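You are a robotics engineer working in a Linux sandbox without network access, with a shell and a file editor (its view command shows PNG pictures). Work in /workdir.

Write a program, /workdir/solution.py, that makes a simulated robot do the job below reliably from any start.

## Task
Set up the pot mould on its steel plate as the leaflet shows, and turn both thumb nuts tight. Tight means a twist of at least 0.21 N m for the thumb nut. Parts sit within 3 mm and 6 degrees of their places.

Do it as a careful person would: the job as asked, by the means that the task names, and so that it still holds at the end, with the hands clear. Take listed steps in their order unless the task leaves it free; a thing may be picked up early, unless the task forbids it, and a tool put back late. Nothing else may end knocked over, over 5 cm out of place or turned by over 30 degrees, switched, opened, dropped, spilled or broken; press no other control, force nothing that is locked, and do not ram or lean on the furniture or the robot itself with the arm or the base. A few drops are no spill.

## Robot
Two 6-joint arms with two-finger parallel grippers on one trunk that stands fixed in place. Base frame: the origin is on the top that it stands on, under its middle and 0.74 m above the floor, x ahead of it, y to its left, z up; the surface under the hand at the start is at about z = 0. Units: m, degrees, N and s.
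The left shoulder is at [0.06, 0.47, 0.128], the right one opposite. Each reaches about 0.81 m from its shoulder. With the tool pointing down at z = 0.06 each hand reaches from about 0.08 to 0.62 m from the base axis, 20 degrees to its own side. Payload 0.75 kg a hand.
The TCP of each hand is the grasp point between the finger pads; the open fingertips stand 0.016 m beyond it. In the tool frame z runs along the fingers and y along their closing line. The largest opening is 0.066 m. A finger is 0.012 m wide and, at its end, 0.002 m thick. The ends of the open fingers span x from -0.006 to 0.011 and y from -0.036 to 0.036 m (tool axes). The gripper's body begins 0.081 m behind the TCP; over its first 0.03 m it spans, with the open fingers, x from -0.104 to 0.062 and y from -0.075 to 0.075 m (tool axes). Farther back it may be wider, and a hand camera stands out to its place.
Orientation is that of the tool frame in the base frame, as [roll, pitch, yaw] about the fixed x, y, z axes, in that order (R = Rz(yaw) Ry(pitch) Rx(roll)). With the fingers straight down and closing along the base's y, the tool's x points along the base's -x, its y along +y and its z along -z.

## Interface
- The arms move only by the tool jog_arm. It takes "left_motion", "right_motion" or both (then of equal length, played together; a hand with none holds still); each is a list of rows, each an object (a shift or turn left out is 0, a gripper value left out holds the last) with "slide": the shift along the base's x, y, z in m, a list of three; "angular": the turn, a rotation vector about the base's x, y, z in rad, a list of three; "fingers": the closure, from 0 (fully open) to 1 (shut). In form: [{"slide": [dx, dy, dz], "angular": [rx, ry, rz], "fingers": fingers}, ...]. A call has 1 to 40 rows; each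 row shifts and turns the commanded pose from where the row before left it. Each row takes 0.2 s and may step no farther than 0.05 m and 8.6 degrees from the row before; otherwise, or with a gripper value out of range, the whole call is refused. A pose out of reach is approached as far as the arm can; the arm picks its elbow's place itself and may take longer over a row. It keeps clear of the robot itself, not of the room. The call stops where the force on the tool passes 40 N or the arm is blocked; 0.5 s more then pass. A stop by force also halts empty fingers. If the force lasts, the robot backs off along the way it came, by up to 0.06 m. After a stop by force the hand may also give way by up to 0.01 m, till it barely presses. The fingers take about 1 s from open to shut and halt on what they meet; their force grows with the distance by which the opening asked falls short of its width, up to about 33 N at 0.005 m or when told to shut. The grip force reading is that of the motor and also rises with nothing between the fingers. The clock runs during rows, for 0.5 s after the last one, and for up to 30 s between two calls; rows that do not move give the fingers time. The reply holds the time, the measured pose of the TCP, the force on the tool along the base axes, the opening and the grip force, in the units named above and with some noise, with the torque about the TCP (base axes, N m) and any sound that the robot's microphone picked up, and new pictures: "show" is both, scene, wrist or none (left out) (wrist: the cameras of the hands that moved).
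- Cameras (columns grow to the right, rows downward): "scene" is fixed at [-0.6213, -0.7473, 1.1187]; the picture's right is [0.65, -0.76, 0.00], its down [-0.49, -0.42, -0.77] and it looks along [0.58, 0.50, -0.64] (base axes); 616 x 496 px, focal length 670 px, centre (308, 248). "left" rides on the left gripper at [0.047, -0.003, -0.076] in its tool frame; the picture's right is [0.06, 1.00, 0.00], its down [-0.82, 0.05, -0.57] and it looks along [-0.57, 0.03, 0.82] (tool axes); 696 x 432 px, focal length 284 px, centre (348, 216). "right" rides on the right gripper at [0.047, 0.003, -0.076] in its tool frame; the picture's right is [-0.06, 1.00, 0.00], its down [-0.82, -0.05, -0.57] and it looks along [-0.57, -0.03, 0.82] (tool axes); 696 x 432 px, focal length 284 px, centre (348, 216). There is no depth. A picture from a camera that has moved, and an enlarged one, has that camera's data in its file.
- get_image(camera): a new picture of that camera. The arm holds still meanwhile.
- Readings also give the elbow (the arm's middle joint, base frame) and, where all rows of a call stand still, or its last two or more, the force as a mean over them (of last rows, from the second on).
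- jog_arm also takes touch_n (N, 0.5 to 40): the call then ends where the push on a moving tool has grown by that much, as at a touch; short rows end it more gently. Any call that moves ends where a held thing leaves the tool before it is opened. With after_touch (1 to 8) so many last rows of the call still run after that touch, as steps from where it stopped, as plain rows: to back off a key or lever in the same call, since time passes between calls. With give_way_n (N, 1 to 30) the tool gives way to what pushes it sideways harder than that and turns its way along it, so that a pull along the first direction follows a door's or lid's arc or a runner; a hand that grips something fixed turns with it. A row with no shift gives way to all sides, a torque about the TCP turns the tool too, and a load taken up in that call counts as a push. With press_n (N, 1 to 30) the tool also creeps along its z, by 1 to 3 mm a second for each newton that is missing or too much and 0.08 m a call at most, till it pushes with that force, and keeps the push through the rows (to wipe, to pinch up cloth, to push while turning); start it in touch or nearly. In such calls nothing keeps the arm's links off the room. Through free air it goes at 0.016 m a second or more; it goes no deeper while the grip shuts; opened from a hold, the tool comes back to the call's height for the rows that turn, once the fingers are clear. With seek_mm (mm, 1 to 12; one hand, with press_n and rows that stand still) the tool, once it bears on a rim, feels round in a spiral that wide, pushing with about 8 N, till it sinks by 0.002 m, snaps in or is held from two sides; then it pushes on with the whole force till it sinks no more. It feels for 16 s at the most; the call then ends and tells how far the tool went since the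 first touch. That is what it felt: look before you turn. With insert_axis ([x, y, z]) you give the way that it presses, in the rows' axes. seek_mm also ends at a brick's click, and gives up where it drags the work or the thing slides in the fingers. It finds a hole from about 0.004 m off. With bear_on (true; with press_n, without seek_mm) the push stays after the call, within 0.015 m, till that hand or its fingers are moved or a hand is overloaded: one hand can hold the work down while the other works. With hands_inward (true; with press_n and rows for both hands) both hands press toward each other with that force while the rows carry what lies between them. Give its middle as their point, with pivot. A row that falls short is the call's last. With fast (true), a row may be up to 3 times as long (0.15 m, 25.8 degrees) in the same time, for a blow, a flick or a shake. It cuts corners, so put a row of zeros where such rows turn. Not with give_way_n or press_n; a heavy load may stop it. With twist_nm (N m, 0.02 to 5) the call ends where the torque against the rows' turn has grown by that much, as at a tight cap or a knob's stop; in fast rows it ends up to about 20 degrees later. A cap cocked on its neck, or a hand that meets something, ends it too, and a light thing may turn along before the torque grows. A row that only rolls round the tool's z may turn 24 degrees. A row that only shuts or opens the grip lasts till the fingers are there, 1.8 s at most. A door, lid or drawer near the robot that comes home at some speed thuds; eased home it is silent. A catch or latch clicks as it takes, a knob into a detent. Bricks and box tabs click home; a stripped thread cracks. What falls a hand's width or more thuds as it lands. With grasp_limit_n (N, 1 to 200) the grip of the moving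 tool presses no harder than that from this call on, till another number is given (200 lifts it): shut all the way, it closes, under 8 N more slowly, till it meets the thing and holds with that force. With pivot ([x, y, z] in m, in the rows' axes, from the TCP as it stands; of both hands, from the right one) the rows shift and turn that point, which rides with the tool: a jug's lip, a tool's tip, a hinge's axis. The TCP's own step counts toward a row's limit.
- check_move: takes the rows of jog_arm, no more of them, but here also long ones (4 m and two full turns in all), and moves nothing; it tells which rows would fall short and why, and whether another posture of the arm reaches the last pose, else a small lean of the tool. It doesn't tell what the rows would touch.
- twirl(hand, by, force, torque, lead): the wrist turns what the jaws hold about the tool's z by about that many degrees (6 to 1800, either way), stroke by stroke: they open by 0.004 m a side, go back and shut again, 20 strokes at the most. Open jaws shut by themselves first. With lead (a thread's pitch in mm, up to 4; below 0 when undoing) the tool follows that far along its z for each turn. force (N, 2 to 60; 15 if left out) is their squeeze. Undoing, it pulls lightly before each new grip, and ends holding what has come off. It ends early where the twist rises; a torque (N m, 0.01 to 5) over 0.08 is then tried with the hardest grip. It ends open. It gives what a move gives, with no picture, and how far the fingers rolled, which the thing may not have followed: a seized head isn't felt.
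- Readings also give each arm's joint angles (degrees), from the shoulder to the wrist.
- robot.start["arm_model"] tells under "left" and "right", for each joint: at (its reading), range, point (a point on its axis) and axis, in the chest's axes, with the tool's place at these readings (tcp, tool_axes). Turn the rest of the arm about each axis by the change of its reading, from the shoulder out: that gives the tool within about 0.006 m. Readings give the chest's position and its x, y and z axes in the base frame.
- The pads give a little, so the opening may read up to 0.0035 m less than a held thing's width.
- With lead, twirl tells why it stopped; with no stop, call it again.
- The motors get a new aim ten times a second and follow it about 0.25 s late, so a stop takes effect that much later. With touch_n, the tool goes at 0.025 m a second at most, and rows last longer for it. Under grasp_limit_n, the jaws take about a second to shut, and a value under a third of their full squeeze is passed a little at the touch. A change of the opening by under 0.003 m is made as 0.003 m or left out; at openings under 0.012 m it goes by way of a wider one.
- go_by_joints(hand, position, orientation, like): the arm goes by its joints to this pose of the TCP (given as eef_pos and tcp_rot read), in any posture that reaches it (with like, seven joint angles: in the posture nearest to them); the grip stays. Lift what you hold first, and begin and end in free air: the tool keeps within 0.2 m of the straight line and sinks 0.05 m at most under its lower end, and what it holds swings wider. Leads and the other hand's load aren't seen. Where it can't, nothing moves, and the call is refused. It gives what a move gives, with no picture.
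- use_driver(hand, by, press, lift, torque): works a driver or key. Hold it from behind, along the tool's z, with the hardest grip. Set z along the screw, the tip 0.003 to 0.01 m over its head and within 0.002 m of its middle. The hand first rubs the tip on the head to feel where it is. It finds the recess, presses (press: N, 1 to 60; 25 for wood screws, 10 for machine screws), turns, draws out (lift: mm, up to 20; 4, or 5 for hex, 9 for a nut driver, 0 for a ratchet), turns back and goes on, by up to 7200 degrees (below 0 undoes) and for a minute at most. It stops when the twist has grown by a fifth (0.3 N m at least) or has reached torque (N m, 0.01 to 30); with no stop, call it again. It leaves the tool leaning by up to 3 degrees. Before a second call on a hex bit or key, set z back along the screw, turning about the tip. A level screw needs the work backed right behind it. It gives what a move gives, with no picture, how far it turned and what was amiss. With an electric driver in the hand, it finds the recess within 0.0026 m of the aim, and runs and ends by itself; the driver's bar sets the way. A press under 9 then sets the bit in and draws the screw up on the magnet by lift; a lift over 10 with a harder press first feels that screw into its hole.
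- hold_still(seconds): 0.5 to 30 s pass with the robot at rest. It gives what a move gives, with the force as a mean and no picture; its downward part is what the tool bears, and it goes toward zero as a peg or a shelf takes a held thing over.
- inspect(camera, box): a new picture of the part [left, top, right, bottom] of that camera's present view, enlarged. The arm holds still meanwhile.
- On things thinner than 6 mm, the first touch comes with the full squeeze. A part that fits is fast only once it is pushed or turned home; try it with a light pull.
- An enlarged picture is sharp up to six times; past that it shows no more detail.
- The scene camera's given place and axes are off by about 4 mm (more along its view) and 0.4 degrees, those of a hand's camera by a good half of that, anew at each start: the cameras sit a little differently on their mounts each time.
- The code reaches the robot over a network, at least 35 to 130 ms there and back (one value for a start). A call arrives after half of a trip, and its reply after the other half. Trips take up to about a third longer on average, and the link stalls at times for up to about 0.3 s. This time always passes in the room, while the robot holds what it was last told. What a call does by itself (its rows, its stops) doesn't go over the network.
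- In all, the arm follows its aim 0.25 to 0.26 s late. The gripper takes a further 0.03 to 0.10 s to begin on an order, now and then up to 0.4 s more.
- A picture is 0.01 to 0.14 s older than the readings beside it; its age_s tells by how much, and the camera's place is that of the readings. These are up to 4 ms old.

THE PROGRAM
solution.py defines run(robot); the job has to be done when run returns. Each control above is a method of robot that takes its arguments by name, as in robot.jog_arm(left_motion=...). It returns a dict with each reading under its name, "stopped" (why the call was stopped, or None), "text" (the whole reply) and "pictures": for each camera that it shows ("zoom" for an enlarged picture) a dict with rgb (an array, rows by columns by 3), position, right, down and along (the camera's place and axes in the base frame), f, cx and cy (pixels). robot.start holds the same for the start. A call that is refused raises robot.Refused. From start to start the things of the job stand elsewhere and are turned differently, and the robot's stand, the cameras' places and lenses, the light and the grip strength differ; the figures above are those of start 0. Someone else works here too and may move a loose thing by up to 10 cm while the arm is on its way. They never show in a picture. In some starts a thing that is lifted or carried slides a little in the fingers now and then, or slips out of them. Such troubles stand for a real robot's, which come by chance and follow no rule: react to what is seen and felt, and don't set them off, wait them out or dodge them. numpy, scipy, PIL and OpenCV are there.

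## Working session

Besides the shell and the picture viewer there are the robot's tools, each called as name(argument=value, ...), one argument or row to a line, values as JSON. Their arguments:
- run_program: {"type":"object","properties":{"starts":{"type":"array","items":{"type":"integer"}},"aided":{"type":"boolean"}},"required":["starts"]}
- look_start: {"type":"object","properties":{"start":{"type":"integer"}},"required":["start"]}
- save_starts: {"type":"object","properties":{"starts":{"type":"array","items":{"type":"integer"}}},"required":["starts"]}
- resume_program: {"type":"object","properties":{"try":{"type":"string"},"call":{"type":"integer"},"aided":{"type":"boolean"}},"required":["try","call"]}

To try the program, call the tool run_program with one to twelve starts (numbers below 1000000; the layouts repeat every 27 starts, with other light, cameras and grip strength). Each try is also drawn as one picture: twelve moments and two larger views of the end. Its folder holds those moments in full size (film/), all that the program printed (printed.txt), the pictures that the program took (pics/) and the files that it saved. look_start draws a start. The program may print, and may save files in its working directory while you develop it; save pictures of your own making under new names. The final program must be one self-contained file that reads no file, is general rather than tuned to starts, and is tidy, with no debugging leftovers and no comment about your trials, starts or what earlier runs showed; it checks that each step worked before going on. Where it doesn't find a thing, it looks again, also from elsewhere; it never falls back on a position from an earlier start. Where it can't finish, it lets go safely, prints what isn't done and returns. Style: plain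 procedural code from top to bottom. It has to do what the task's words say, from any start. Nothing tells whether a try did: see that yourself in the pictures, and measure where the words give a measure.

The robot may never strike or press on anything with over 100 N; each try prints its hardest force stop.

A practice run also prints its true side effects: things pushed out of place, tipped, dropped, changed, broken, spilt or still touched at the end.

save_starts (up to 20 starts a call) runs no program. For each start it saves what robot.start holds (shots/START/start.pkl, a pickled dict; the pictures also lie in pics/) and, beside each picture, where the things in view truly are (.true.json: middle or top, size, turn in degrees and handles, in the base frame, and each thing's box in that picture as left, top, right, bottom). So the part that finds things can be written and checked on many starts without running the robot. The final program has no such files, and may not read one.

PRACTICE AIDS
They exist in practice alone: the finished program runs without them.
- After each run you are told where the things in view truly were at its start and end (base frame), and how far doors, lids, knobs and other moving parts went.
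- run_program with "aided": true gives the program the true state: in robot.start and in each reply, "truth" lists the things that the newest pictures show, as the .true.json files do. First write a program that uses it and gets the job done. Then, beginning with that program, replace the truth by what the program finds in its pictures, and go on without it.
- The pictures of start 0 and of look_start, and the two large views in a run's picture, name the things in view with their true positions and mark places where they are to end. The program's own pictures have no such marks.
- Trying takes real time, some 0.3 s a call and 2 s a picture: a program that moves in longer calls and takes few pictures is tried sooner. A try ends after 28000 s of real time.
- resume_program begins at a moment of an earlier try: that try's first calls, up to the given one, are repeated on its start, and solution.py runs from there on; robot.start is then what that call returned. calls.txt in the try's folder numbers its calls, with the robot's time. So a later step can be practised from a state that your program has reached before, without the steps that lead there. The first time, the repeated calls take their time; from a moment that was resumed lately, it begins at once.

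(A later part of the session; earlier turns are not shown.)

```bash
cd /workdir; ls -R runs/003_start7; cat runs/003_start7/calls.txt
```

```text
runs/003_start7:
calls.txt
film
film.png
pics
printed.txt
solution.py

runs/003_start7/film:
00_0s.png
01_0s.png
02_0s.png
03_1s.png
04_1s.png
05_1s.png
06_1s.png
07_1s.png
08_1s.png
09_3s.png
10_3s.png
11_3s.png

runs/003_start7/pics:
000_left.json
000_left.png
000_right.json
000_right.png
000_scene.json
000_scene.png
001_left.json
001_left.png
001_right.json
001_right.png
001_scene.json
001_scene.png
002_zoom.json
002_zoom.png
003_zoom.json
003_zoom.png
004_zoom.json
004_zoom.png
005_zoom.json
005_zoom.png
006_zoom.json
006_zoom.png
007_zoom.json
007_zoom.png
008_zoom.json
008_zoom.png
009_zoom.json
009_zoom.png
010_zoom.json
010_zoom.png
011_zoom.json
011_zoom.png
1 1.4 s jog_arm
2 1.6 s inspect
3 1.8 s inspect
4 1.9 s inspect
5 2.0 s inspect
6 2.1 s inspect
7 2.2 s inspect
8 2.4 s inspect
9 2.5 s inspect
10 2.6 s inspect
11 2.8 s inspect
```

View /workdir/runs/003_start7/film.png

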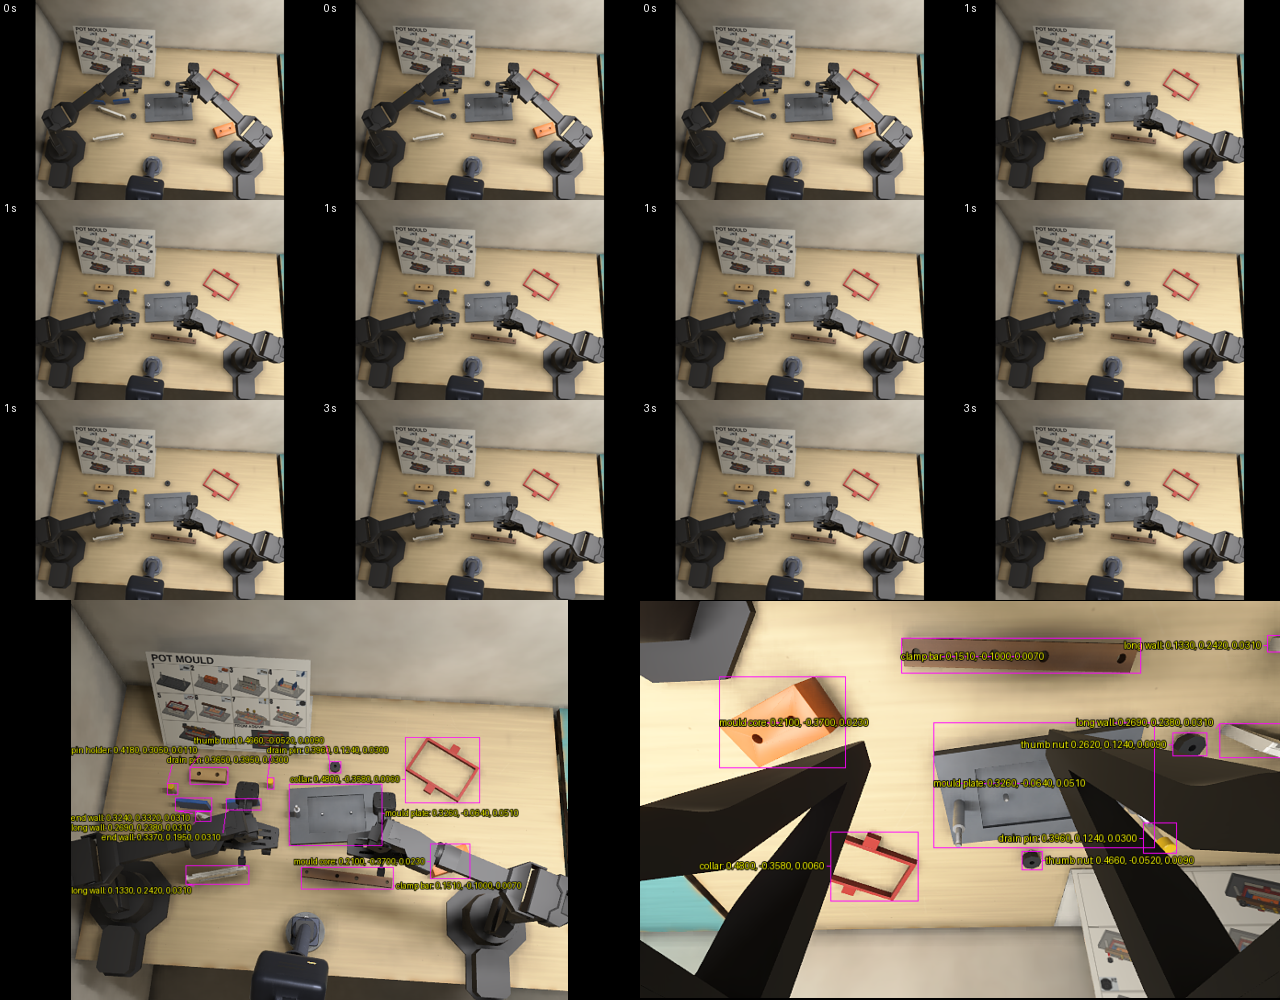

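```bash
cd /workdir; python3 -c "
from PIL import Image
W=Image.new('RGB',(616*3,496*3))
for i in range(9):
    W.paste(Image.open(f'runs/003_start7/pics/{i+3:03d}_zoom.png'),(616*(i%3),496*(i//3)))
W.save('v/leaf.png')
"
```

```text
(no output)
```

View /workdir/v/leaf.png

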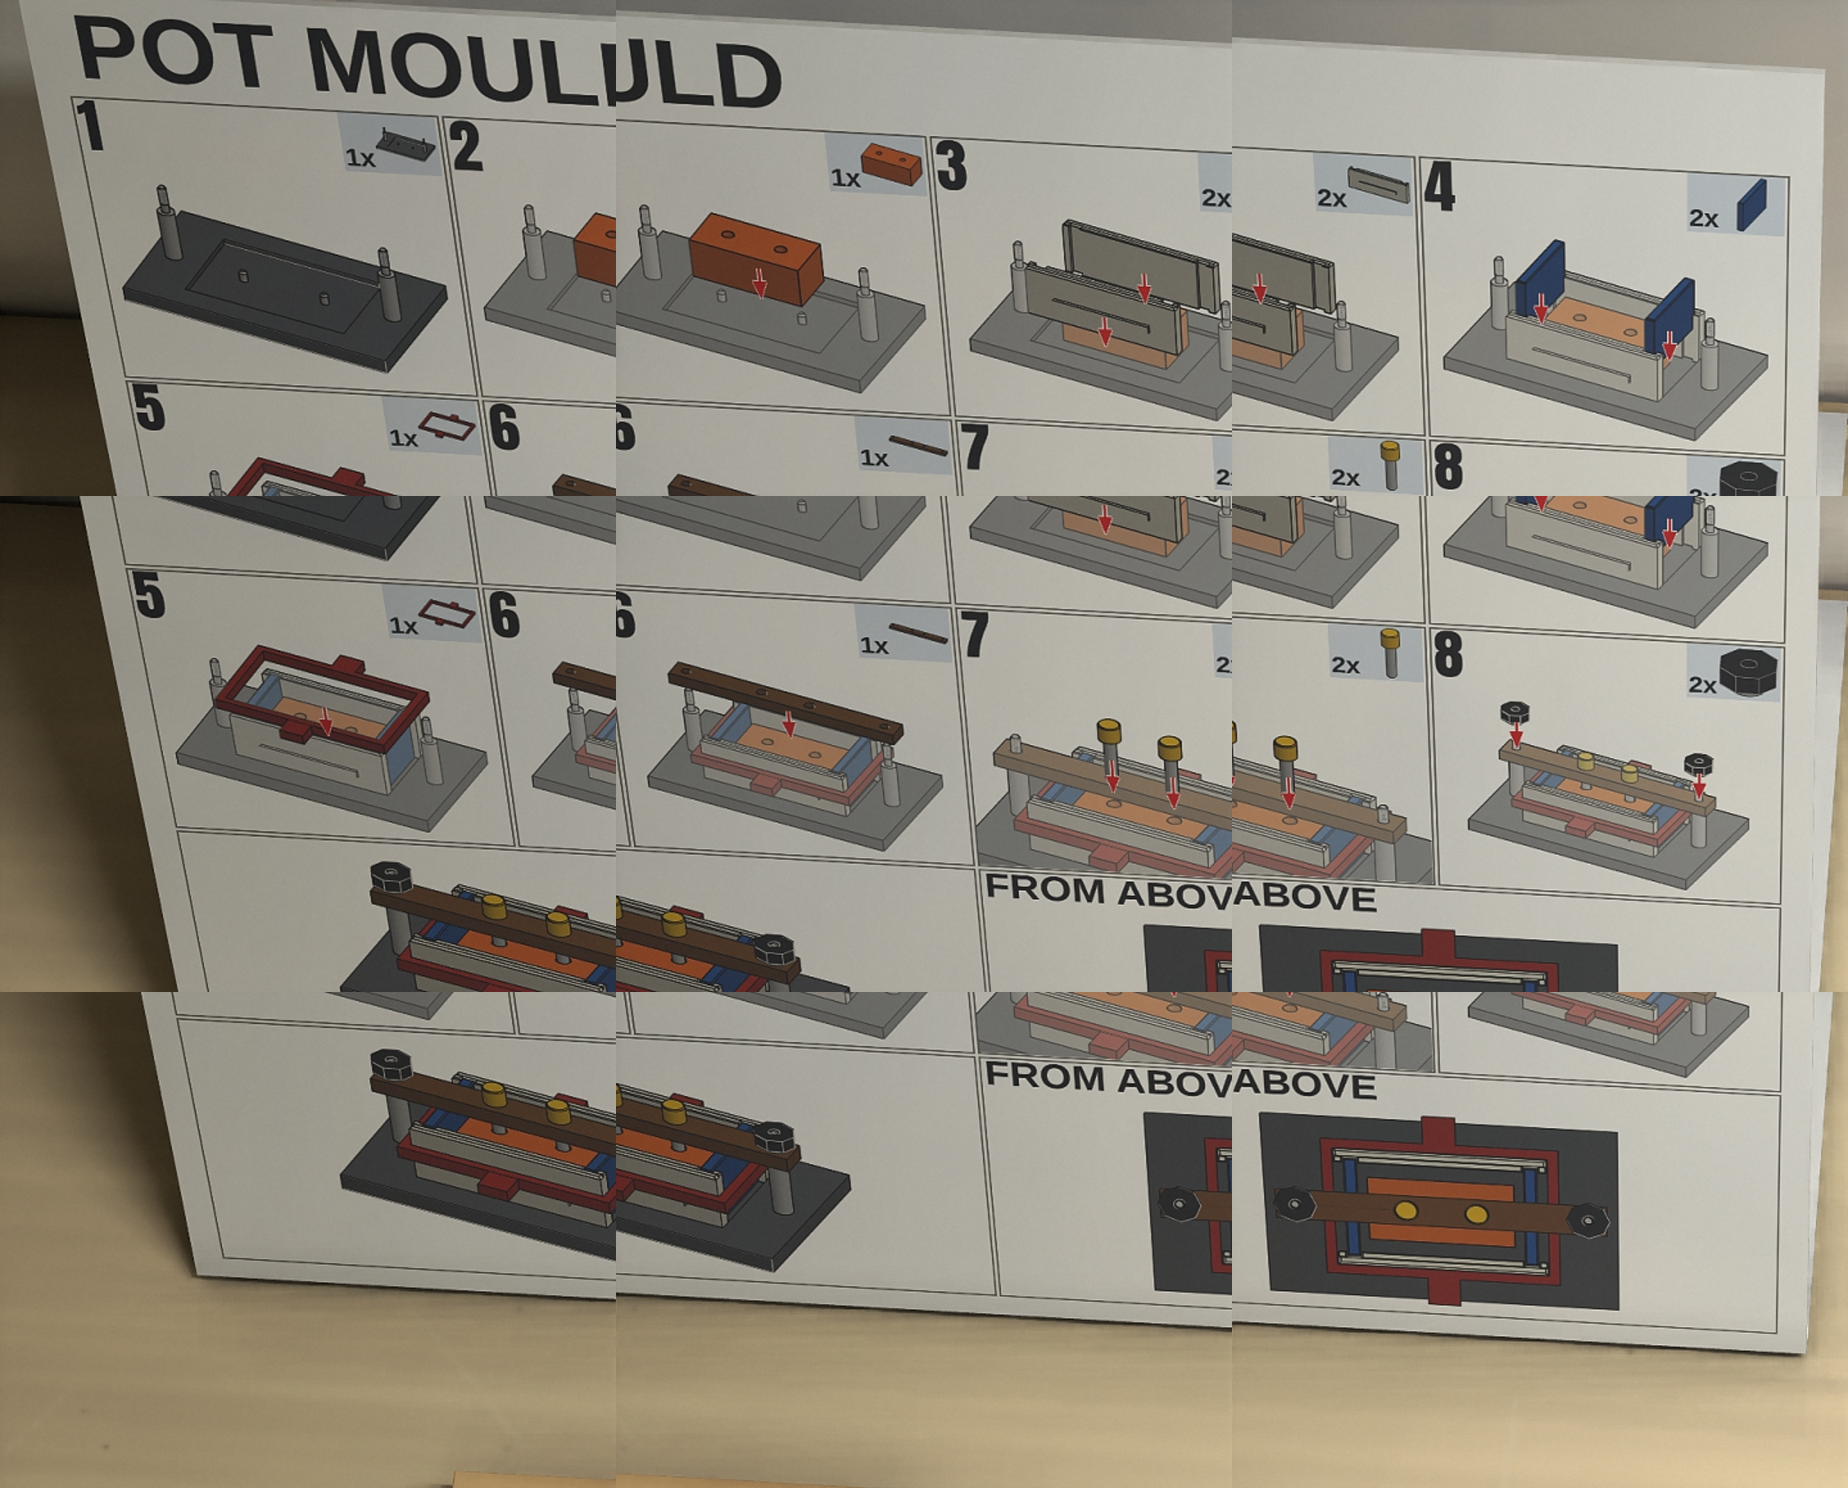

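```bash
cd /workdir
cat > solution.py <<'EOF'
import numpy as np, pickle, time
from scipy.spatial.transform import Rotation as Rot
def proj(p, P):
    d=np.asarray(P)-p['position']
    return np.array([p['cx']+p['f']*d@p['right']/(d@p['along']), p['cy']+p['f']*d@p['down']/(d@p['along'])])
def run(robot):
    s=robot.start
    print(s['text'])
    T=s['truth']
    r = robot.jog_arm(left_motion=[{"slide":[-0.01,0.04,0.02]}]*8, right_motion=[{"slide":[-0.01,-0.04,0.02]}]*8, show="scene")
    print(r['text'])
    sc=r['pictures']['scene']
    for t in r['truth']:
        if t['name'] in('leaflet',): continue
        u=proj(sc,t['centre'])
        w=max(52,t['size'][0]*sc['f']/1.1*0.6)
        b=[int(max(0,u[0]-w)),int(max(0,u[1]-w*.8)),int(min(616,u[0]+w)),int(min(496,u[1]+w*.8))]
        z=robot.inspect(camera="scene", box=b)
        print(t['name'],b,z['text'])
EOF
```

```text
(no output)
```

run_program(
  starts=[11,14],
  aided=true,
)

```text
start 11: the program ran to its end; ended at 3 s after 14 calls; force stops 0; side effects: none; picture: runs/004_start11/film.png
truly, at the start (base frame, m): mould plate middle [0.277, 0.006, 0.051], turned -92.0 degrees; mould core middle [0.021, -0.242, 0.023], turned 112.0 degrees; long wall middle [0.049, 0.252, 0.031], turned 159.0 degrees; end wall middle [0.267, 0.332, 0.031], turned -105.0 degrees; long wall middle [0.193, 0.291, 0.031], turned -87.0 degrees; end wall middle [0.395, 0.103, 0.031], turned -87.0 degrees; collar middle [0.437, -0.304, 0.006], turned -173.0 degrees; clamp bar middle [0.146, -0.018, 0.007], turned -97.0 degrees; drain pin middle [0.264, 0.2, 0.03], turned 138.0 degrees; drain pin middle [0.443, -0.039, 0.03], turned 81.0 degrees; thumb nut middle [0.373, 0.206, 0.009], turned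 -10.0 degrees; thumb nut middle [0.494, -0.067, 0.009], turned -25.0 degrees; leaflet middle [0.541, 0.234, 0.133], turned -90.0 degrees; pin holder middle [0.368, 0.355, 0.011], turned -90.0 degrees
truly, at the end (base frame, m): mould plate middle [0.277, 0.006, 0.051], turned -92.0 degrees; mould core middle [0.021, -0.242, 0.023], turned 112.0 degrees; long wall middle [0.049, 0.252, 0.031], turned 159.0 degrees; end wall middle [0.267, 0.332, 0.031], turned -105.0 degrees; long wall middle [0.193, 0.291, 0.031], turned -87.0 degrees; end wall middle [0.395, 0.103, 0.031], turned -87.0 degrees; collar middle [0.437, -0.304, 0.006], turned -173.0 degrees; clamp bar middle [0.146, -0.018, 0.007], turned -97.0 degrees; drain pin middle [0.264, 0.2, 0.03], turned 138.0 degrees; drain pin middle [0.443, -0.039, 0.03], turned 81.0 degrees; thumb nut middle [0.373, 0.206, 0.009], turned -10.0 degrees; thumb nut middle [0.494, -0.067, 0.009], turned -25.0 degrees; pin holder middle [0.368, 0.355, 0.011], turned -90.0 degrees
right_tcp_rot: [-179.5, -0.4, -179.9]
right_wrist_force: [-0.3, 0.1, -0.5]
right_torque: [0.03, 0.01, 0.01]
right_gripper_width: 0.066
right_grasp_force: 0.1
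right_joint angles: [50.9, 12.1, 0.0, 69.6, 0.0, 99.0, 50.8]
right_elbow: [0.137, -0.3758, 0.4089]
chest position: [0.0002, 0.0001, 0.1281]
chest axes: [[1.0, 0.0004, 0.0], [-0.0004, 1.0, 0.0], [0.0, 0.0, 1.0]]
time_s: 2.2
left_eef_pos: [0.2514, 0.4449, 0.3991]
left_tcp_rot: [-179.9, -1.3, -179.9]
left_wrist_force: [0.2, -1.2, -10.3]
left_torque: [0.03, -0.48, 0.06]
left_gripper_width: 0.066
left_grasp_force: 0.0
left_joint angles: [7.2, -20.6, 0.0, 76.4, 0.3, 125.6, 7.4]
left_elbow: [0.0098, 0.4759, 0.4298]
left hand out of reach, approached as far as the arm can: row 8 (row 8: joint 5 at its end (1 is at the shoulder); short by 0.036 m and 0.0 degrees)
right_eef_pos: [0.2533, -0.4416, 0.4001]
right_tcp_rot: [180.0, -1.1, 180.0]
right_wrist_force: [1.1, 2.1, -8.0]
right_torque: [0.0, -0.39, -0.06]
right_gripper_width: 0.066
right_grasp_force: 0.1
right_joint angles: [8.2, -20.3, 0.0, 75.8, 0.2, 125.6, 8.3]
right_elbow: [0.0119, -0.4767, 0.4301]
right hand out of reach, approached as far as the arm can: row 8 (row 8: joint 5 at its end (1 is at the shoulder); short by 0.03 m and 0.0 degrees)
left joints allow a turn about the tool's z of: [180.0, -160.0]
right joints allow a turn about the tool's z of: [160.0, -180.0]
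chest position: [0.0002, 0.0001, 0.1281]
chest axes: [[1.0, 0.0, 0.0], [0.0, 1.0, 0.0], [0.0, 0.0, 1.0]]
mould plate [237, 161, 411, 301] 3.54 times; it has an f, cx and cy of its own
mould core [390, 359, 494, 442] 5.92 times; it has an f, cx and cy of its own
long wall [110, 290, 215, 373] 5.87 times; it has an f, cx and cy of its own
end wall [99, 169, 203, 252] 5.92 times; it has an f, cx and cy of its own
long wall [110, 209, 215, 293] 5.87 times; it has an f, cx and cy of its own
end wall [233, 128, 337, 212] 5.91 times; it has an f, cx and cy of its own
collar [437, 144, 553, 237] 5.31 times; it has an f, cx and cy of its own
clamp bar [242, 243, 406, 374] 3.76 times; it has an f, cx and cy of its own
drain pin [168, 183, 272, 266] 5.92 times; it has an f, cx and cy of its own
drain pin [310, 118, 414, 202] 5.91 times; it has an f, cx and cy of its own
thumb nut [179, 135, 283, 218] 5.92 times; it has an f, cx and cy of its own
thumb nut [326, 103, 430, 186] 5.92 times; it has an f, cx and cy of its own
pin holder [104, 124, 208, 208] 5.91 times; it has an f, cx and cy of its own

start 14: the program ran to its end; ended at 3 s after 14 calls; force stops 0; side effects: none; picture: runs/004_start14/film.png
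truly, at the start (base frame, m): mould plate middle [0.411, -0.045, 0.051], turned -85.0 degrees; mould core middle [0.14, -0.093, 0.023], turned 131.0 degrees; long wall middle [0.084, 0.102, 0.031], turned 12.0 degrees; end wall middle [0.324, 0.241, 0.031], turned -124.0 degrees; long wall middle [0.229, 0.325, 0.031], turned -4.0 degrees; end wall middle [0.398, 0.162, 0.031], turned -124.0 degrees; collar middle [0.582, -0.301, 0.006], turned 98.0 degrees; clamp bar middle [0.283, -0.003, 0.007], turned -87.0 degrees; drain pin middle [0.127, 0.242, 0.03], turned 48.0 degrees; drain pin middle [0.228, 0.379, 0.03], turned -178.0 degrees; thumb nut middle [0.21, 0.43, 0.009], turned -130.0 degrees; thumb nut middle [0.404, 0.385, 0.009], turned 77.0 degrees; pin holder middle [0.468, 0.355, 0.011], turned -90.0 degrees; leaflet middle [0.64, 0.336, 0.133], turned -91.0 degrees
truly, at the end (base frame, m): mould plate middle [0.411, -0.045, 0.051], turned -85.0 degrees; mould core middle [0.14, -0.093, 0.023], turned 131.0 degrees; long wall middle [0.084, 0.102, 0.031], turned 12.0 degrees; end wall middle [0.324, 0.241, 0.031], turned -124.0 degrees; long wall middle [0.229, 0.325, 0.031], turned -4.0 degrees; end wall middle [0.398, 0.162, 0.031], turned -124.0 degrees; collar middle [0.582, -0.301, 0.006], turned 98.0 degrees; clamp bar middle [0.283, -0.003, 0.007], turned -87.0 degrees; drain pin middle [0.127, 0.242, 0.03], turned 48.0 degrees; drain pin middle [0.228, 0.379, 0.03], turned -178.0 degrees; thumb nut middle [0.21, 0.43, 0.009], turned -130.0 degrees; thumb nut middle [0.404, 0.385, 0.009], turned 77.0 degrees; pin holder middle [0.468, 0.355, 0.011], turned -90.0 degrees
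: 0.0
left_joint angles: [49.7, 6.5, 0.0, 67.6, 0.1, 106.4, 49.7]
left_elbow: [0.1201, 0.399, 0.4191]
right_eef_pos: [0.3339, -0.1186, 0.2531]
right_tcp_rot: [-179.6, -0.4, -179.8]
right_wrist_force: [0.1, 0.1, -0.3]
right_torque: [-0.05, 0.03, -0.01]
right_gripper_width: 0.0659
right_grasp_force: 0.0
right_joint angles: [52.0, 18.9, 0.0, 59.5, 0.1, 102.2, 51.8]
right_elbow: [0.155, -0.3489, 0.3922]
chest position: [0.0001, 0.0001, 0.1279]
chest axes: [[1.0, 0.0004, 0.0], [-0.0004, 1.0, 0.0], [0.0, 0.0, 1.0]]
time_s: 1.8
left_eef_pos: [0.2603, 0.3871, 0.4022]
left_tcp_rot: [179.7, -1.1, 179.9]
left_wrist_force: [3.8, -2.5, -5.6]
left_torque: [-0.06, -0.3, 0.07]
left_gripper_width: 0.0659
left_grasp_force: 0.0
left_joint angles: [22.3, -16.2, 0.0, 71.9, 0.2, 125.5, 22.3]
left_elbow: [0.035, 0.4801, 0.4329]
left hand out of reach, approached as far as the arm can: row 6 (row 6: joint 5 at its end (1 is at the shoulder); short by 0.04 m and 0.0 degrees)
right_eef_pos: [0.2778, -0.3567, 0.3729]
right_tcp_rot: [-179.7, -1.1, -179.7]
right_wrist_force: [0.2, 1.0, -6.3]
right_torque: [0.09, -0.27, -0.06]
right_gripper_width: 0.0659
right_grasp_force: 0.1
right_joint angles: [27.4, -14.3, 0.0, 76.7, 0.2, 118.8, 27.2]
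right_elbow: [0.045, -0.4779, 0.433]
left joints allow a turn about the tool's z of: [190.0, -150.0]
right joints allow a turn about the tool's z of: [140.0, -200.0]
chest position: [0.0001, 0.0001, 0.1279]
chest axes: [[1.0, 0.0, 0.0], [0.0, 1.0, 0.0], [0.0, 0.0, 1.0]]
mould plate [276, 222, 417, 335] 4.37 times; it has an f, cx and cy of its own
mould core [206, 314, 310, 397] 5.92 times; it has an f, cx and cy of its own
long wall [133, 270, 237, 353] 5.92 times; it has an f, cx and cy of its own
end wall [194, 201, 298, 284] 5.92 times; it has an f, cx and cy of its own
long wall [144, 200, 248, 283] 5.92 times; it has an f, cx and cy of its own
end wall [235, 205, 339, 288] 5.92 times; it has an f, cx and cy of its own
collar [434, 281, 538, 364] 5.92 times; it has an f, cx and cy of its own
clamp bar [224, 254, 356, 360] 4.67 times; it has an f, cx and cy of its own
drain pin [122, 231, 226, 314] 5.92 times; it has an f, cx and cy of its own
drain pin [134, 191, 238, 274] 5.92 times; it has an f, cx and cy of its own
thumb nut [121, 192, 225, 275] 5.92 times; it has an f, cx and cy of its own
thumb nut [191, 175, 295, 258] 5.92 times; it has an f, cx and cy of its own
pin holder [215, 172, 319, 255] 5.92 times; it has an f, cx and cy of its own
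```

```bash
cd /workdir; ls runs
```

```text
003_start7
004_start11
004_start14
```

```bash
cd /workdir; cat > mont.py <<'EOF'
import sys
from PIL import Image
out=sys.argv[1]; n=int(sys.argv[2]); fs=sys.argv[3:]
ims=[Image.open(f).convert('RGB') for f in fs]
w=max(i.width for i in ims); h=max(i.height for i in ims)
W=Image.new('RGB',(w*n,h*((len(ims)+n-1)//n)))
for i,im in enumerate(ims): W.paste(im,(w*(i%n),h*(i//n)))
W.save(out)
EOF
P=runs/004_start14/pics; python3 mont.py v/a.png 3 $P/002_zoom.png $P/003_zoom.png $P/004_zoom.png $P/005_zoom.png $P/006_zoom.png $P/008_zoom.png $P/009_zoom.png $P/010_zoom.png $P/013_zoom.png
```

```text
(no output)
```

View /workdir/v/a.png

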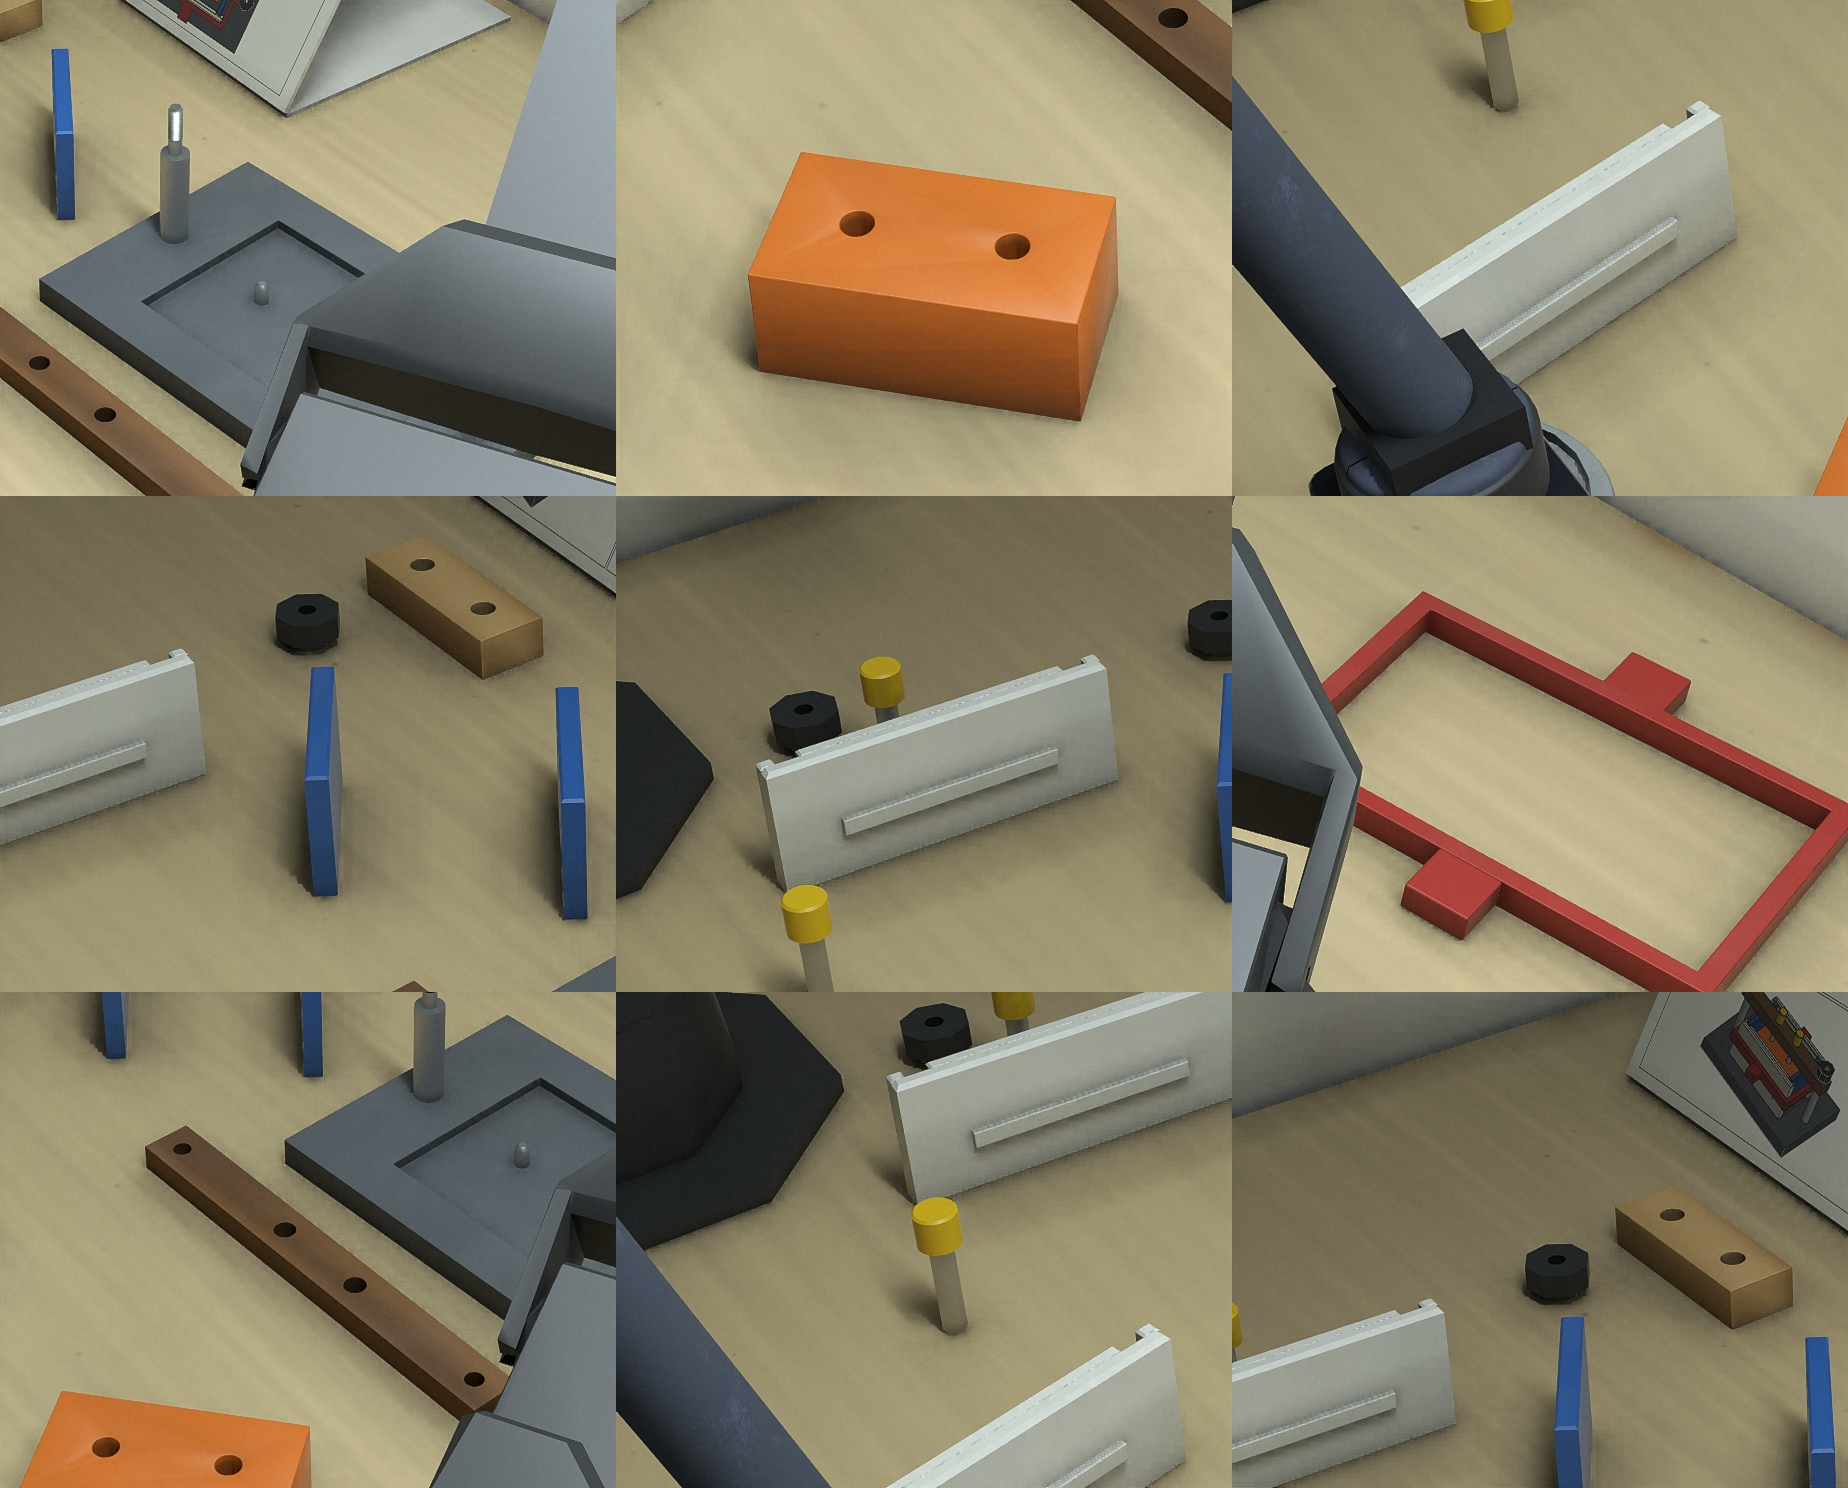

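```bash
cd /workdir; cat > solution.py <<'EOF'
import numpy as np, pickle, time
from scipy.spatial.transform import Rotation as Rot
LOG=open('log.txt','w')
def P(*a): print(*a,file=LOG,flush=True)
def run(robot):
    def j(rows,tag,**k):
        r=robot.jog_arm(left_motion=rows,**k)
        P(tag,r['time_s'],r['left_eef_pos'],r['left_tcp_rot'],r['left_wrist_force'],r['left_joint angles'],r['stopped'])
        return r
    s=robot.start
    P(s['left_eef_pos'],s['left_tcp_rot'])
    j([{}],'zero'); j([{}],'zero')
    j([{"slide":[0,0,-0.025]}]*4,'down .1')
    for i in range(3): j([{}],'zero')
    for ax,n in ((0,'x'),(1,'y'),(2,'z')):
        for sg in (1,-1):
            for i in range(8):
                v=[0,0,0]; v[ax]=sg*0.001
                j([{"slide":v}],f'{n}{sg}')
    for ax,n in ((0,'rx'),(2,'rz')):
        for sg in (1,-1):
            for i in range(4):
                v=[0,0,0]; v[ax]=sg*np.radians(0.5)
                j([{"angular":v}],f'{n}{sg}')
    r=robot.hold_still(seconds=3); P(r['left_eef_pos'],r['left_tcp_rot'])
    P(r.keys())
EOF
```

```text
(no output)
```

run_program(
  starts=[11],
)

```text
start 11: the program ran to its end; ended at 57 s after 71 calls; force stops 0; side effects: none; picture: runs/005_start11/film.png
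truly, at the start (base frame, m): mould plate middle [0.277, 0.006, 0.051], turned -92.0 degrees; mould core middle [0.021, -0.242, 0.023], turned 112.0 degrees; long wall middle [0.049, 0.252, 0.031], turned 159.0 degrees; end wall middle [0.267, 0.332, 0.031], turned -105.0 degrees; long wall middle [0.193, 0.291, 0.031], turned -87.0 degrees; end wall middle [0.395, 0.103, 0.031], turned -87.0 degrees; collar middle [0.437, -0.304, 0.006], turned -173.0 degrees; clamp bar middle [0.146, -0.018, 0.007], turned -97.0 degrees; drain pin middle [0.264, 0.2, 0.03], turned 138.0 degrees; drain pin middle [0.443, -0.039, 0.03], turned 81.0 degrees; thumb nut middle [0.373, 0.206, 0.009], turned -10.0 degrees; thumb nut middle [0.494, -0.067, 0.009], turned -25.0 degrees; leaflet middle [0.541, 0.234, 0.133], turned -90.0 degrees; pin holder middle [0.368, 0.355, 0.011], turned -90.0 degrees
truly, at the end (base frame, m): mould plate middle [0.277, 0.006, 0.051], turned -92.0 degrees; mould core middle [0.021, -0.242, 0.023], turned 112.0 degrees; long wall middle [0.049, 0.252, 0.031], turned 159.0 degrees; end wall middle [0.267, 0.332, 0.031], turned -105.0 degrees; long wall middle [0.193, 0.291, 0.031], turned -87.0 degrees; end wall middle [0.395, 0.103, 0.031], turned -87.0 degrees; collar middle [0.437, -0.304, 0.006], turned -173.0 degrees; clamp bar middle [0.146, -0.018, 0.007], turned -97.0 degrees; drain pin middle [0.264, 0.2, 0.03], turned 138.0 degrees; drain pin middle [0.443, -0.039, 0.03], turned 81.0 degrees; thumb nut middle [0.373, 0.206, 0.009], turned -10.0 degrees; thumb nut middle [0.494, -0.067, 0.009], turned -25.0 degrees; leaflet middle [0.541, 0.234, 0.133], turned -90.0 degrees; pin holder middle [0.368, 0.355, 0.011], turned -90.0 degrees
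```

```bash
cd /workdir; ls runs/005*; cat runs/005*/log.txt
```

```text
calls.txt
film
film.png
log.txt
pics
printed.txt
solution.py
[0.3191, 0.1542, 0.2521] [179.5, -0.5, 180.0]
zero 0.8 [0.3191, 0.1541, 0.2521] [179.5, -0.5, 180.0] [-3.4, 1.8, -2.2] [50.6, 10.6, 0.0, 71.7, 0.1, 98.4, 50.6] None
zero 1.5 [0.3192, 0.1542, 0.2522] [179.5, -0.5, 180.0] [-1.4, 1.6, -2.3] [50.6, 10.6, 0.0, 71.7, 0.1, 98.4, 50.6] None
down .1 2.9 [0.3192, 0.1549, 0.1555] [179.8, -0.3, 180.0] [3.0, -5.0, 5.8] [50.5, 10.8, 0.0, 90.0, 0.1, 79.6, 50.4] None
zero 3.6 [0.319, 0.1553, 0.1545] [179.8, -0.3, 180.0] [2.6, -5.1, 6.3] [50.5, 10.8, 0.0, 90.3, 0.2, 79.4, 50.4] None
zero 4.4 [0.319, 0.1554, 0.1543] [179.8, -0.4, -180.0] [2.3, -5.3, 5.0] [50.5, 10.8, 0.0, 90.3, 0.2, 79.4, 50.4] None
zero 5.1 [0.319, 0.1555, 0.1542] [179.7, -0.4, -180.0] [3.1, -3.7, 4.8] [50.5, 10.8, 0.0, 90.3, 0.2, 79.4, 50.4] None
x1 5.9 [0.319, 0.1555, 0.154] [179.7, -0.4, -180.0] [-0.9, 1.2, 1.0] [50.5, 10.8, 0.0, 90.3, 0.2, 79.4, 50.4] None
x1 6.6 [0.3192, 0.1557, 0.154] [179.7, -0.4, -180.0] [-3.4, 2.7, -0.5] [50.4, 10.8, 0.0, 90.3, 0.2, 79.3, 50.4] None
x1 7.4 [0.3202, 0.1565, 0.1539] [179.7, -0.4, -180.0] [-5.3, 6.4, -2.5] [50.3, 10.8, 0.0, 90.3, 0.2, 79.3, 50.2] None
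x1 8.1 [0.3204, 0.1564, 0.1539] [179.7, -0.4, -180.0] [-7.6, 8.0, -1.8] [50.3, 10.8, 0.0, 90.3, 0.2, 79.3, 50.2] None
x1 8.9 [0.3209, 0.1566, 0.1537] [179.7, -0.4, -180.0] [-10.6, 11.1, -5.7] [50.2, 10.9, 0.0, 90.3, 0.2, 79.3, 50.1] None
x1 9.6 [0.3218, 0.1565, 0.1543] [179.8, -0.3, 180.0] [-10.5, 12.3, -5.1] [50.1, 10.9, 0.0, 90.1, 0.2, 79.4, 50.0] None
x1 10.4 [0.3223, 0.1567, 0.1539] [179.8, -0.4, 180.0] [-9.8, 11.4, -5.0] [50.0, 11.0, 0.0, 90.0, 0.2, 79.4, 49.9] None
x1 11.1 [0.3233, 0.1567, 0.1543] [179.8, -0.3, 180.0] [-10.5, 11.5, -5.2] [49.9, 11.1, 0.0, 89.8, 0.2, 79.5, 49.9] None
x-1 11.9 [0.3236, 0.1566, 0.1541] [179.8, -0.4, 180.0] [-10.1, 10.9, -5.6] [49.9, 11.2, 0.0, 89.8, 0.2, 79.5, 49.8] None
x-1 12.6 [0.3237, 0.1565, 0.1542] [179.8, -0.3, 180.0] [-5.0, 4.3, -0.8] [49.9, 11.2, 0.0, 89.8, 0.2, 79.5, 49.8] None
x-1 13.4 [0.3237, 0.1565, 0.1542] [179.8, -0.3, 180.0] [-2.4, 3.4, -1.0] [49.9, 11.2, 0.0, 89.7, 0.2, 79.5, 49.8] None
x-1 14.1 [0.3237, 0.1565, 0.1541] [179.8, -0.4, -179.9] [0.2, 0.5, 0.1] [49.9, 11.2, 0.0, 89.7, 0.2, 79.5, 49.9] None
x-1 14.9 [0.3229, 0.1558, 0.154] [179.8, -0.4, -179.9] [3.5, -2.2, 1.9] [50.0, 11.2, 0.0, 89.7, 0.2, 79.5, 50.0] None
x-1 15.6 [0.3217, 0.1556, 0.1534] [179.6, -0.5, -179.9] [6.0, -5.3, 4.1] [50.2, 11.2, 0.0, 89.9, 0.2, 79.5, 50.2] None
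x-1 16.4 [0.321, 0.1552, 0.1532] [179.6, -0.5, -179.9] [4.1, -4.2, 2.7] [50.3, 11.2, 0.0, 89.9, 0.2, 79.5, 50.3] None
x-1 17.1 [0.3204, 0.1555, 0.1526] [179.5, -0.6, -179.9] [7.0, -7.7, 4.0] [50.3, 11.2, 0.0, 90.0, 0.2, 79.5, 50.3] None
y1 17.9 [0.3203, 0.1555, 0.1524] [179.5, -0.6, -179.9] [8.0, -7.7, 4.1] [50.3, 11.2, 0.0, 90.1, 0.2, 79.5, 50.3] None
y1 18.6 [0.3197, 0.1564, 0.1513] [179.3, -0.7, -179.9] [7.9, -8.4, 3.6] [50.3, 11.2, 0.0, 90.3, 0.2, 79.5, 50.3] None
y1 19.4 [0.3187, 0.1573, 0.1499] [179.1, -0.9, -179.9] [8.7, -10.8, 3.8] [50.3, 11.2, 0.0, 90.6, 0.2, 79.5, 50.3] None
y1 20.1 [0.318, 0.158, 0.1482] [179.0, -1.0, -179.9] [9.4, -12.3, 3.8] [50.3, 11.2, 0.0, 90.9, 0.2, 79.4, 50.3] None
y1 20.9 [0.3174, 0.1587, 0.1468] [178.9, -1.1, -179.9] [10.7, -12.4, 3.1] [50.3, 11.1, 0.0, 91.2, 0.2, 79.2, 50.3] None
y1 21.6 [0.3176, 0.1596, 0.1465] [178.8, -1.1, -180.0] [9.9, -13.4, 3.2] [50.3, 11.1, 0.0, 91.3, 0.2, 79.2, 50.2] None
y1 22.4 [0.3176, 0.1601, 0.146] [178.8, -1.2, -180.0] [10.4, -13.8, 3.3] [50.2, 11.1, 0.0, 91.5, 0.2, 79.2, 50.1] None
y1 23.1 [0.3185, 0.1615, 0.146] [178.8, -1.2, -180.0] [10.9, -14.1, 2.0] [50.0, 11.0, 0.0, 91.6, 0.2, 79.2, 49.9] None
y-1 23.9 [0.3185, 0.1616, 0.146] [178.8, -1.2, -180.0] [10.2, -11.7, -0.3] [50.0, 11.0, 0.0, 91.6, 0.2, 79.1, 49.9] None
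y-1 24.6 [0.3185, 0.1616, 0.1461] [178.8, -1.2, -180.0] [5.5, -6.8, -1.1] [50.0, 11.0, 0.0, 91.6, 0.2, 79.1, 49.9] None
y-1 25.4 [0.3185, 0.1616, 0.1462] [178.8, -1.2, -180.0] [1.9, -2.3, -3.0] [50.0, 10.9, 0.0, 91.6, 0.2, 79.1, 49.9] None
y-1 26.1 [0.3184, 0.1614, 0.1464] [178.8, -1.2, -179.9] [-0.8, 1.9, -5.0] [50.0, 10.9, 0.0, 91.6, 0.2, 79.1, 50.0] None
y-1 26.9 [0.3185, 0.1606, 0.1474] [178.9, -1.1, -179.9] [-3.4, 6.4, -8.1] [50.1, 10.9, 0.0, 91.5, 0.2, 79.1, 50.1] None
y-1 27.7 [0.3186, 0.1596, 0.1484] [179.1, -0.9, -179.9] [-4.3, 7.6, -7.4] [50.1, 10.9, 0.0, 91.3, 0.2, 79.2, 50.1] None
y-1 28.4 [0.3187, 0.1585, 0.1493] [179.2, -0.8, -179.9] [-5.4, 8.6, -6.1] [50.2, 10.9, 0.0, 91.1, 0.2, 79.2, 50.2] None
y-1 29.2 [0.3177, 0.1575, 0.1499] [179.2, -0.8, -179.9] [-6.2, 7.6, -6.0] [50.4, 10.9, 0.0, 91.0, 0.2, 79.2, 50.4] None
z1 29.9 [0.3179, 0.1573, 0.1508] [179.3, -0.8, -179.9] [-6.6, 7.9, -6.8] [50.4, 10.9, 0.0, 90.8, 0.2, 79.3, 50.4] None
z1 30.7 [0.3179, 0.1573, 0.1513] [179.3, -0.8, -179.9] [-5.8, 8.4, -6.9] [50.4, 10.9, 0.0, 90.7, 0.2, 79.5, 50.4] None
z1 31.4 [0.3179, 0.1573, 0.1516] [179.3, -0.8, -179.9] [-5.3, 8.6, -6.8] [50.4, 10.9, 0.0, 90.6, 0.2, 79.6, 50.4] None
z1 32.2 [0.3177, 0.157, 0.1526] [179.2, -0.8, -179.9] [-5.3, 8.1, -6.8] [50.4, 10.9, 0.0, 90.4, 0.2, 79.8, 50.4] None
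z1 32.9 [0.3178, 0.1569, 0.1528] [179.3, -0.8, -180.0] [-5.2, 7.8, -6.8] [50.4, 10.9, 0.0, 90.4, 0.2, 79.8, 50.4] None
z1 33.7 [0.3174, 0.1572, 0.1531] [179.1, -0.9, 180.0] [-3.9, 6.7, -7.3] [50.4, 10.9, 0.0, 90.3, 0.2, 80.0, 50.4] None
z1 34.4 [0.3174, 0.1571, 0.1545] [179.1, -0.9, -179.9] [-5.2, 6.1, -6.3] [50.5, 10.9, 0.0, 90.1, 0.2, 80.3, 50.4] None
z1 35.2 [0.318, 0.1569, 0.1561] [179.2, -0.9, 180.0] [-6.1, 7.9, -7.3] [50.5, 10.9, 0.0, 89.8, 0.2, 80.6, 50.4] None
z-1 35.9 [0.318, 0.1568, 0.1564] [179.2, -0.9, -179.9] [-3.8, 7.2, -6.3] [50.5, 10.9, 0.0, 89.7, 0.2, 80.6, 50.4] None
z-1 36.7 [0.318, 0.1566, 0.1566] [179.2, -0.8, -179.9] [-0.8, 3.6, -0.7] [50.5, 10.9, 0.0, 89.7, 0.2, 80.6, 50.4] None
z-1 37.4 [0.3182, 0.1562, 0.1566] [179.3, -0.8, 180.0] [4.0, -3.0, 3.1] [50.5, 10.9, 0.0, 89.7, 0.2, 80.5, 50.4] None
z-1 38.2 [0.3184, 0.1558, 0.1565] [179.4, -0.7, 180.0] [3.6, -2.8, 3.0] [50.5, 10.9, 0.0, 89.7, 0.2, 80.3, 50.4] None
z-1 38.9 [0.3187, 0.1555, 0.1559] [179.5, -0.6, 180.0] [7.0, -6.7, 4.7] [50.5, 10.9, 0.0, 89.8, 0.2, 80.1, 50.5] None
z-1 39.7 [0.3188, 0.1553, 0.1555] [179.6, -0.5, -180.0] [6.5, -6.2, 5.1] [50.5, 10.9, 0.0, 89.9, 0.2, 79.9, 50.5] None
z-1 40.4 [0.3187, 0.1554, 0.1554] [179.5, -0.6, -180.0] [6.6, -7.4, 5.6] [50.5, 10.9, 0.0, 89.9, 0.2, 79.9, 50.5] None
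z-1 41.2 [0.3181, 0.1555, 0.1536] [179.5, -0.6, -180.0] [4.6, -6.8, 6.1] [50.5, 10.9, 0.0, 90.3, 0.2, 79.6, 50.5] None
rx1 41.9 [0.3179, 0.1564, 0.1536] [179.3, -0.7, -179.9] [-4.5, 6.8, -4.3] [50.5, 10.9, 0.0, 90.3, 0.1, 79.8, 50.5] None
rx1 42.8 [0.3181, 0.1566, 0.1537] [179.0, -0.3, -179.9] [-4.7, 7.2, -2.1] [50.7, 10.9, 0.0, 90.3, -0.4, 79.8, 50.8] None
rx1 43.5 [0.3174, 0.1575, 0.154] [178.3, -0.4, -179.9] [-9.8, 12.3, -5.6] [50.9, 11.0, 0.0, 90.0, -0.7, 80.6, 51.1] None
rx1 44.3 [0.3177, 0.1572, 0.1544] [177.8, -0.4, -179.8] [-8.8, 13.9, -4.7] [51.0, 11.4, 0.0, 89.4, -1.0, 81.2, 51.3] None
rx-1 45.0 [0.3182, 0.1567, 0.1543] [177.8, -0.3, -179.8] [0.9, -0.5, 2.6] [51.0, 11.5, 0.0, 89.3, -1.1, 81.2, 51.4] None
rx-1 45.8 [0.3176, 0.155, 0.1535] [178.5, -0.4, -179.9] [0.9, -2.2, 3.6] [51.0, 11.4, 0.0, 89.5, -0.6, 80.5, 51.2] None
rx-1 46.5 [0.3182, 0.1547, 0.1517] [178.8, -0.5, -180.0] [6.0, -9.1, 4.3] [50.9, 11.4, 0.0, 89.9, -0.4, 79.9, 50.9] None
rx-1 47.3 [0.3176, 0.1542, 0.1503] [178.9, -0.6, -180.0] [7.0, -10.2, 3.7] [50.9, 11.4, 0.0, 90.2, -0.2, 79.6, 50.9] None
rz1 48.0 [0.3178, 0.1545, 0.1502] [179.1, -0.8, -179.9] [5.1, -6.9, 2.2] [50.7, 11.4, 0.0, 90.2, 0.1, 79.6, 50.7] None
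rz1 48.8 [0.318, 0.1547, 0.1502] [179.2, -0.9, -179.3] [4.2, -8.3, 2.6] [50.6, 11.4, 0.0, 90.2, 0.3, 79.6, 51.2] None
rz1 49.5 [0.3179, 0.1549, 0.1491] [179.2, -0.9, -178.8] [9.7, -10.3, 4.4] [50.6, 11.4, 0.0, 90.4, 0.2, 79.3, 51.7] None
rz1 50.3 [0.3179, 0.1551, 0.1483] [179.1, -0.8, -178.1] [10.0, -10.3, 3.4] [50.6, 11.4, 0.0, 90.6, 0.2, 79.2, 52.4] None
rz-1 51.0 [0.3179, 0.1553, 0.1483] [179.1, -0.8, -178.4] [2.4, -4.0, -0.8] [50.6, 11.4, 0.0, 90.6, 0.1, 79.2, 52.1] None
rz-1 51.8 [0.318, 0.1554, 0.1483] [179.1, -0.8, -178.7] [5.0, -5.4, 0.4] [50.6, 11.4, 0.0, 90.6, 0.1, 79.2, 51.9] None
rz-1 52.5 [0.3177, 0.1553, 0.1484] [179.2, -0.9, -179.2] [-0.1, -0.8, -2.5] [50.6, 11.4, 0.0, 90.6, 0.2, 79.2, 51.2] None
rz-1 53.3 [0.318, 0.1556, 0.1485] [179.1, -0.8, -179.7] [2.9, -2.7, -0.9] [50.6, 11.3, 0.0, 90.6, 0.1, 79.2, 50.8] None
[0.318, 0.1557, 0.1487] [179.2, -0.8, -179.7]
dict_keys(['stopped', 'text', 'time_s', 'left_eef_pos', 'left_tcp_rot', 'left_wrist_force', 'left_mean force', 'left_torque', 'left_gripper_width', 'left_grasp_force', 'left_joint angles', 'left_elbow', 'right_eef_pos', 'right_tcp_rot', 'right_wrist_force', 'right_mean force', 'right_torque', 'right_gripper_width', 'right_grasp_force', 'right_joint angles', 'right_elbow', 'chest position', 'chest axes', 'pictures'])
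```

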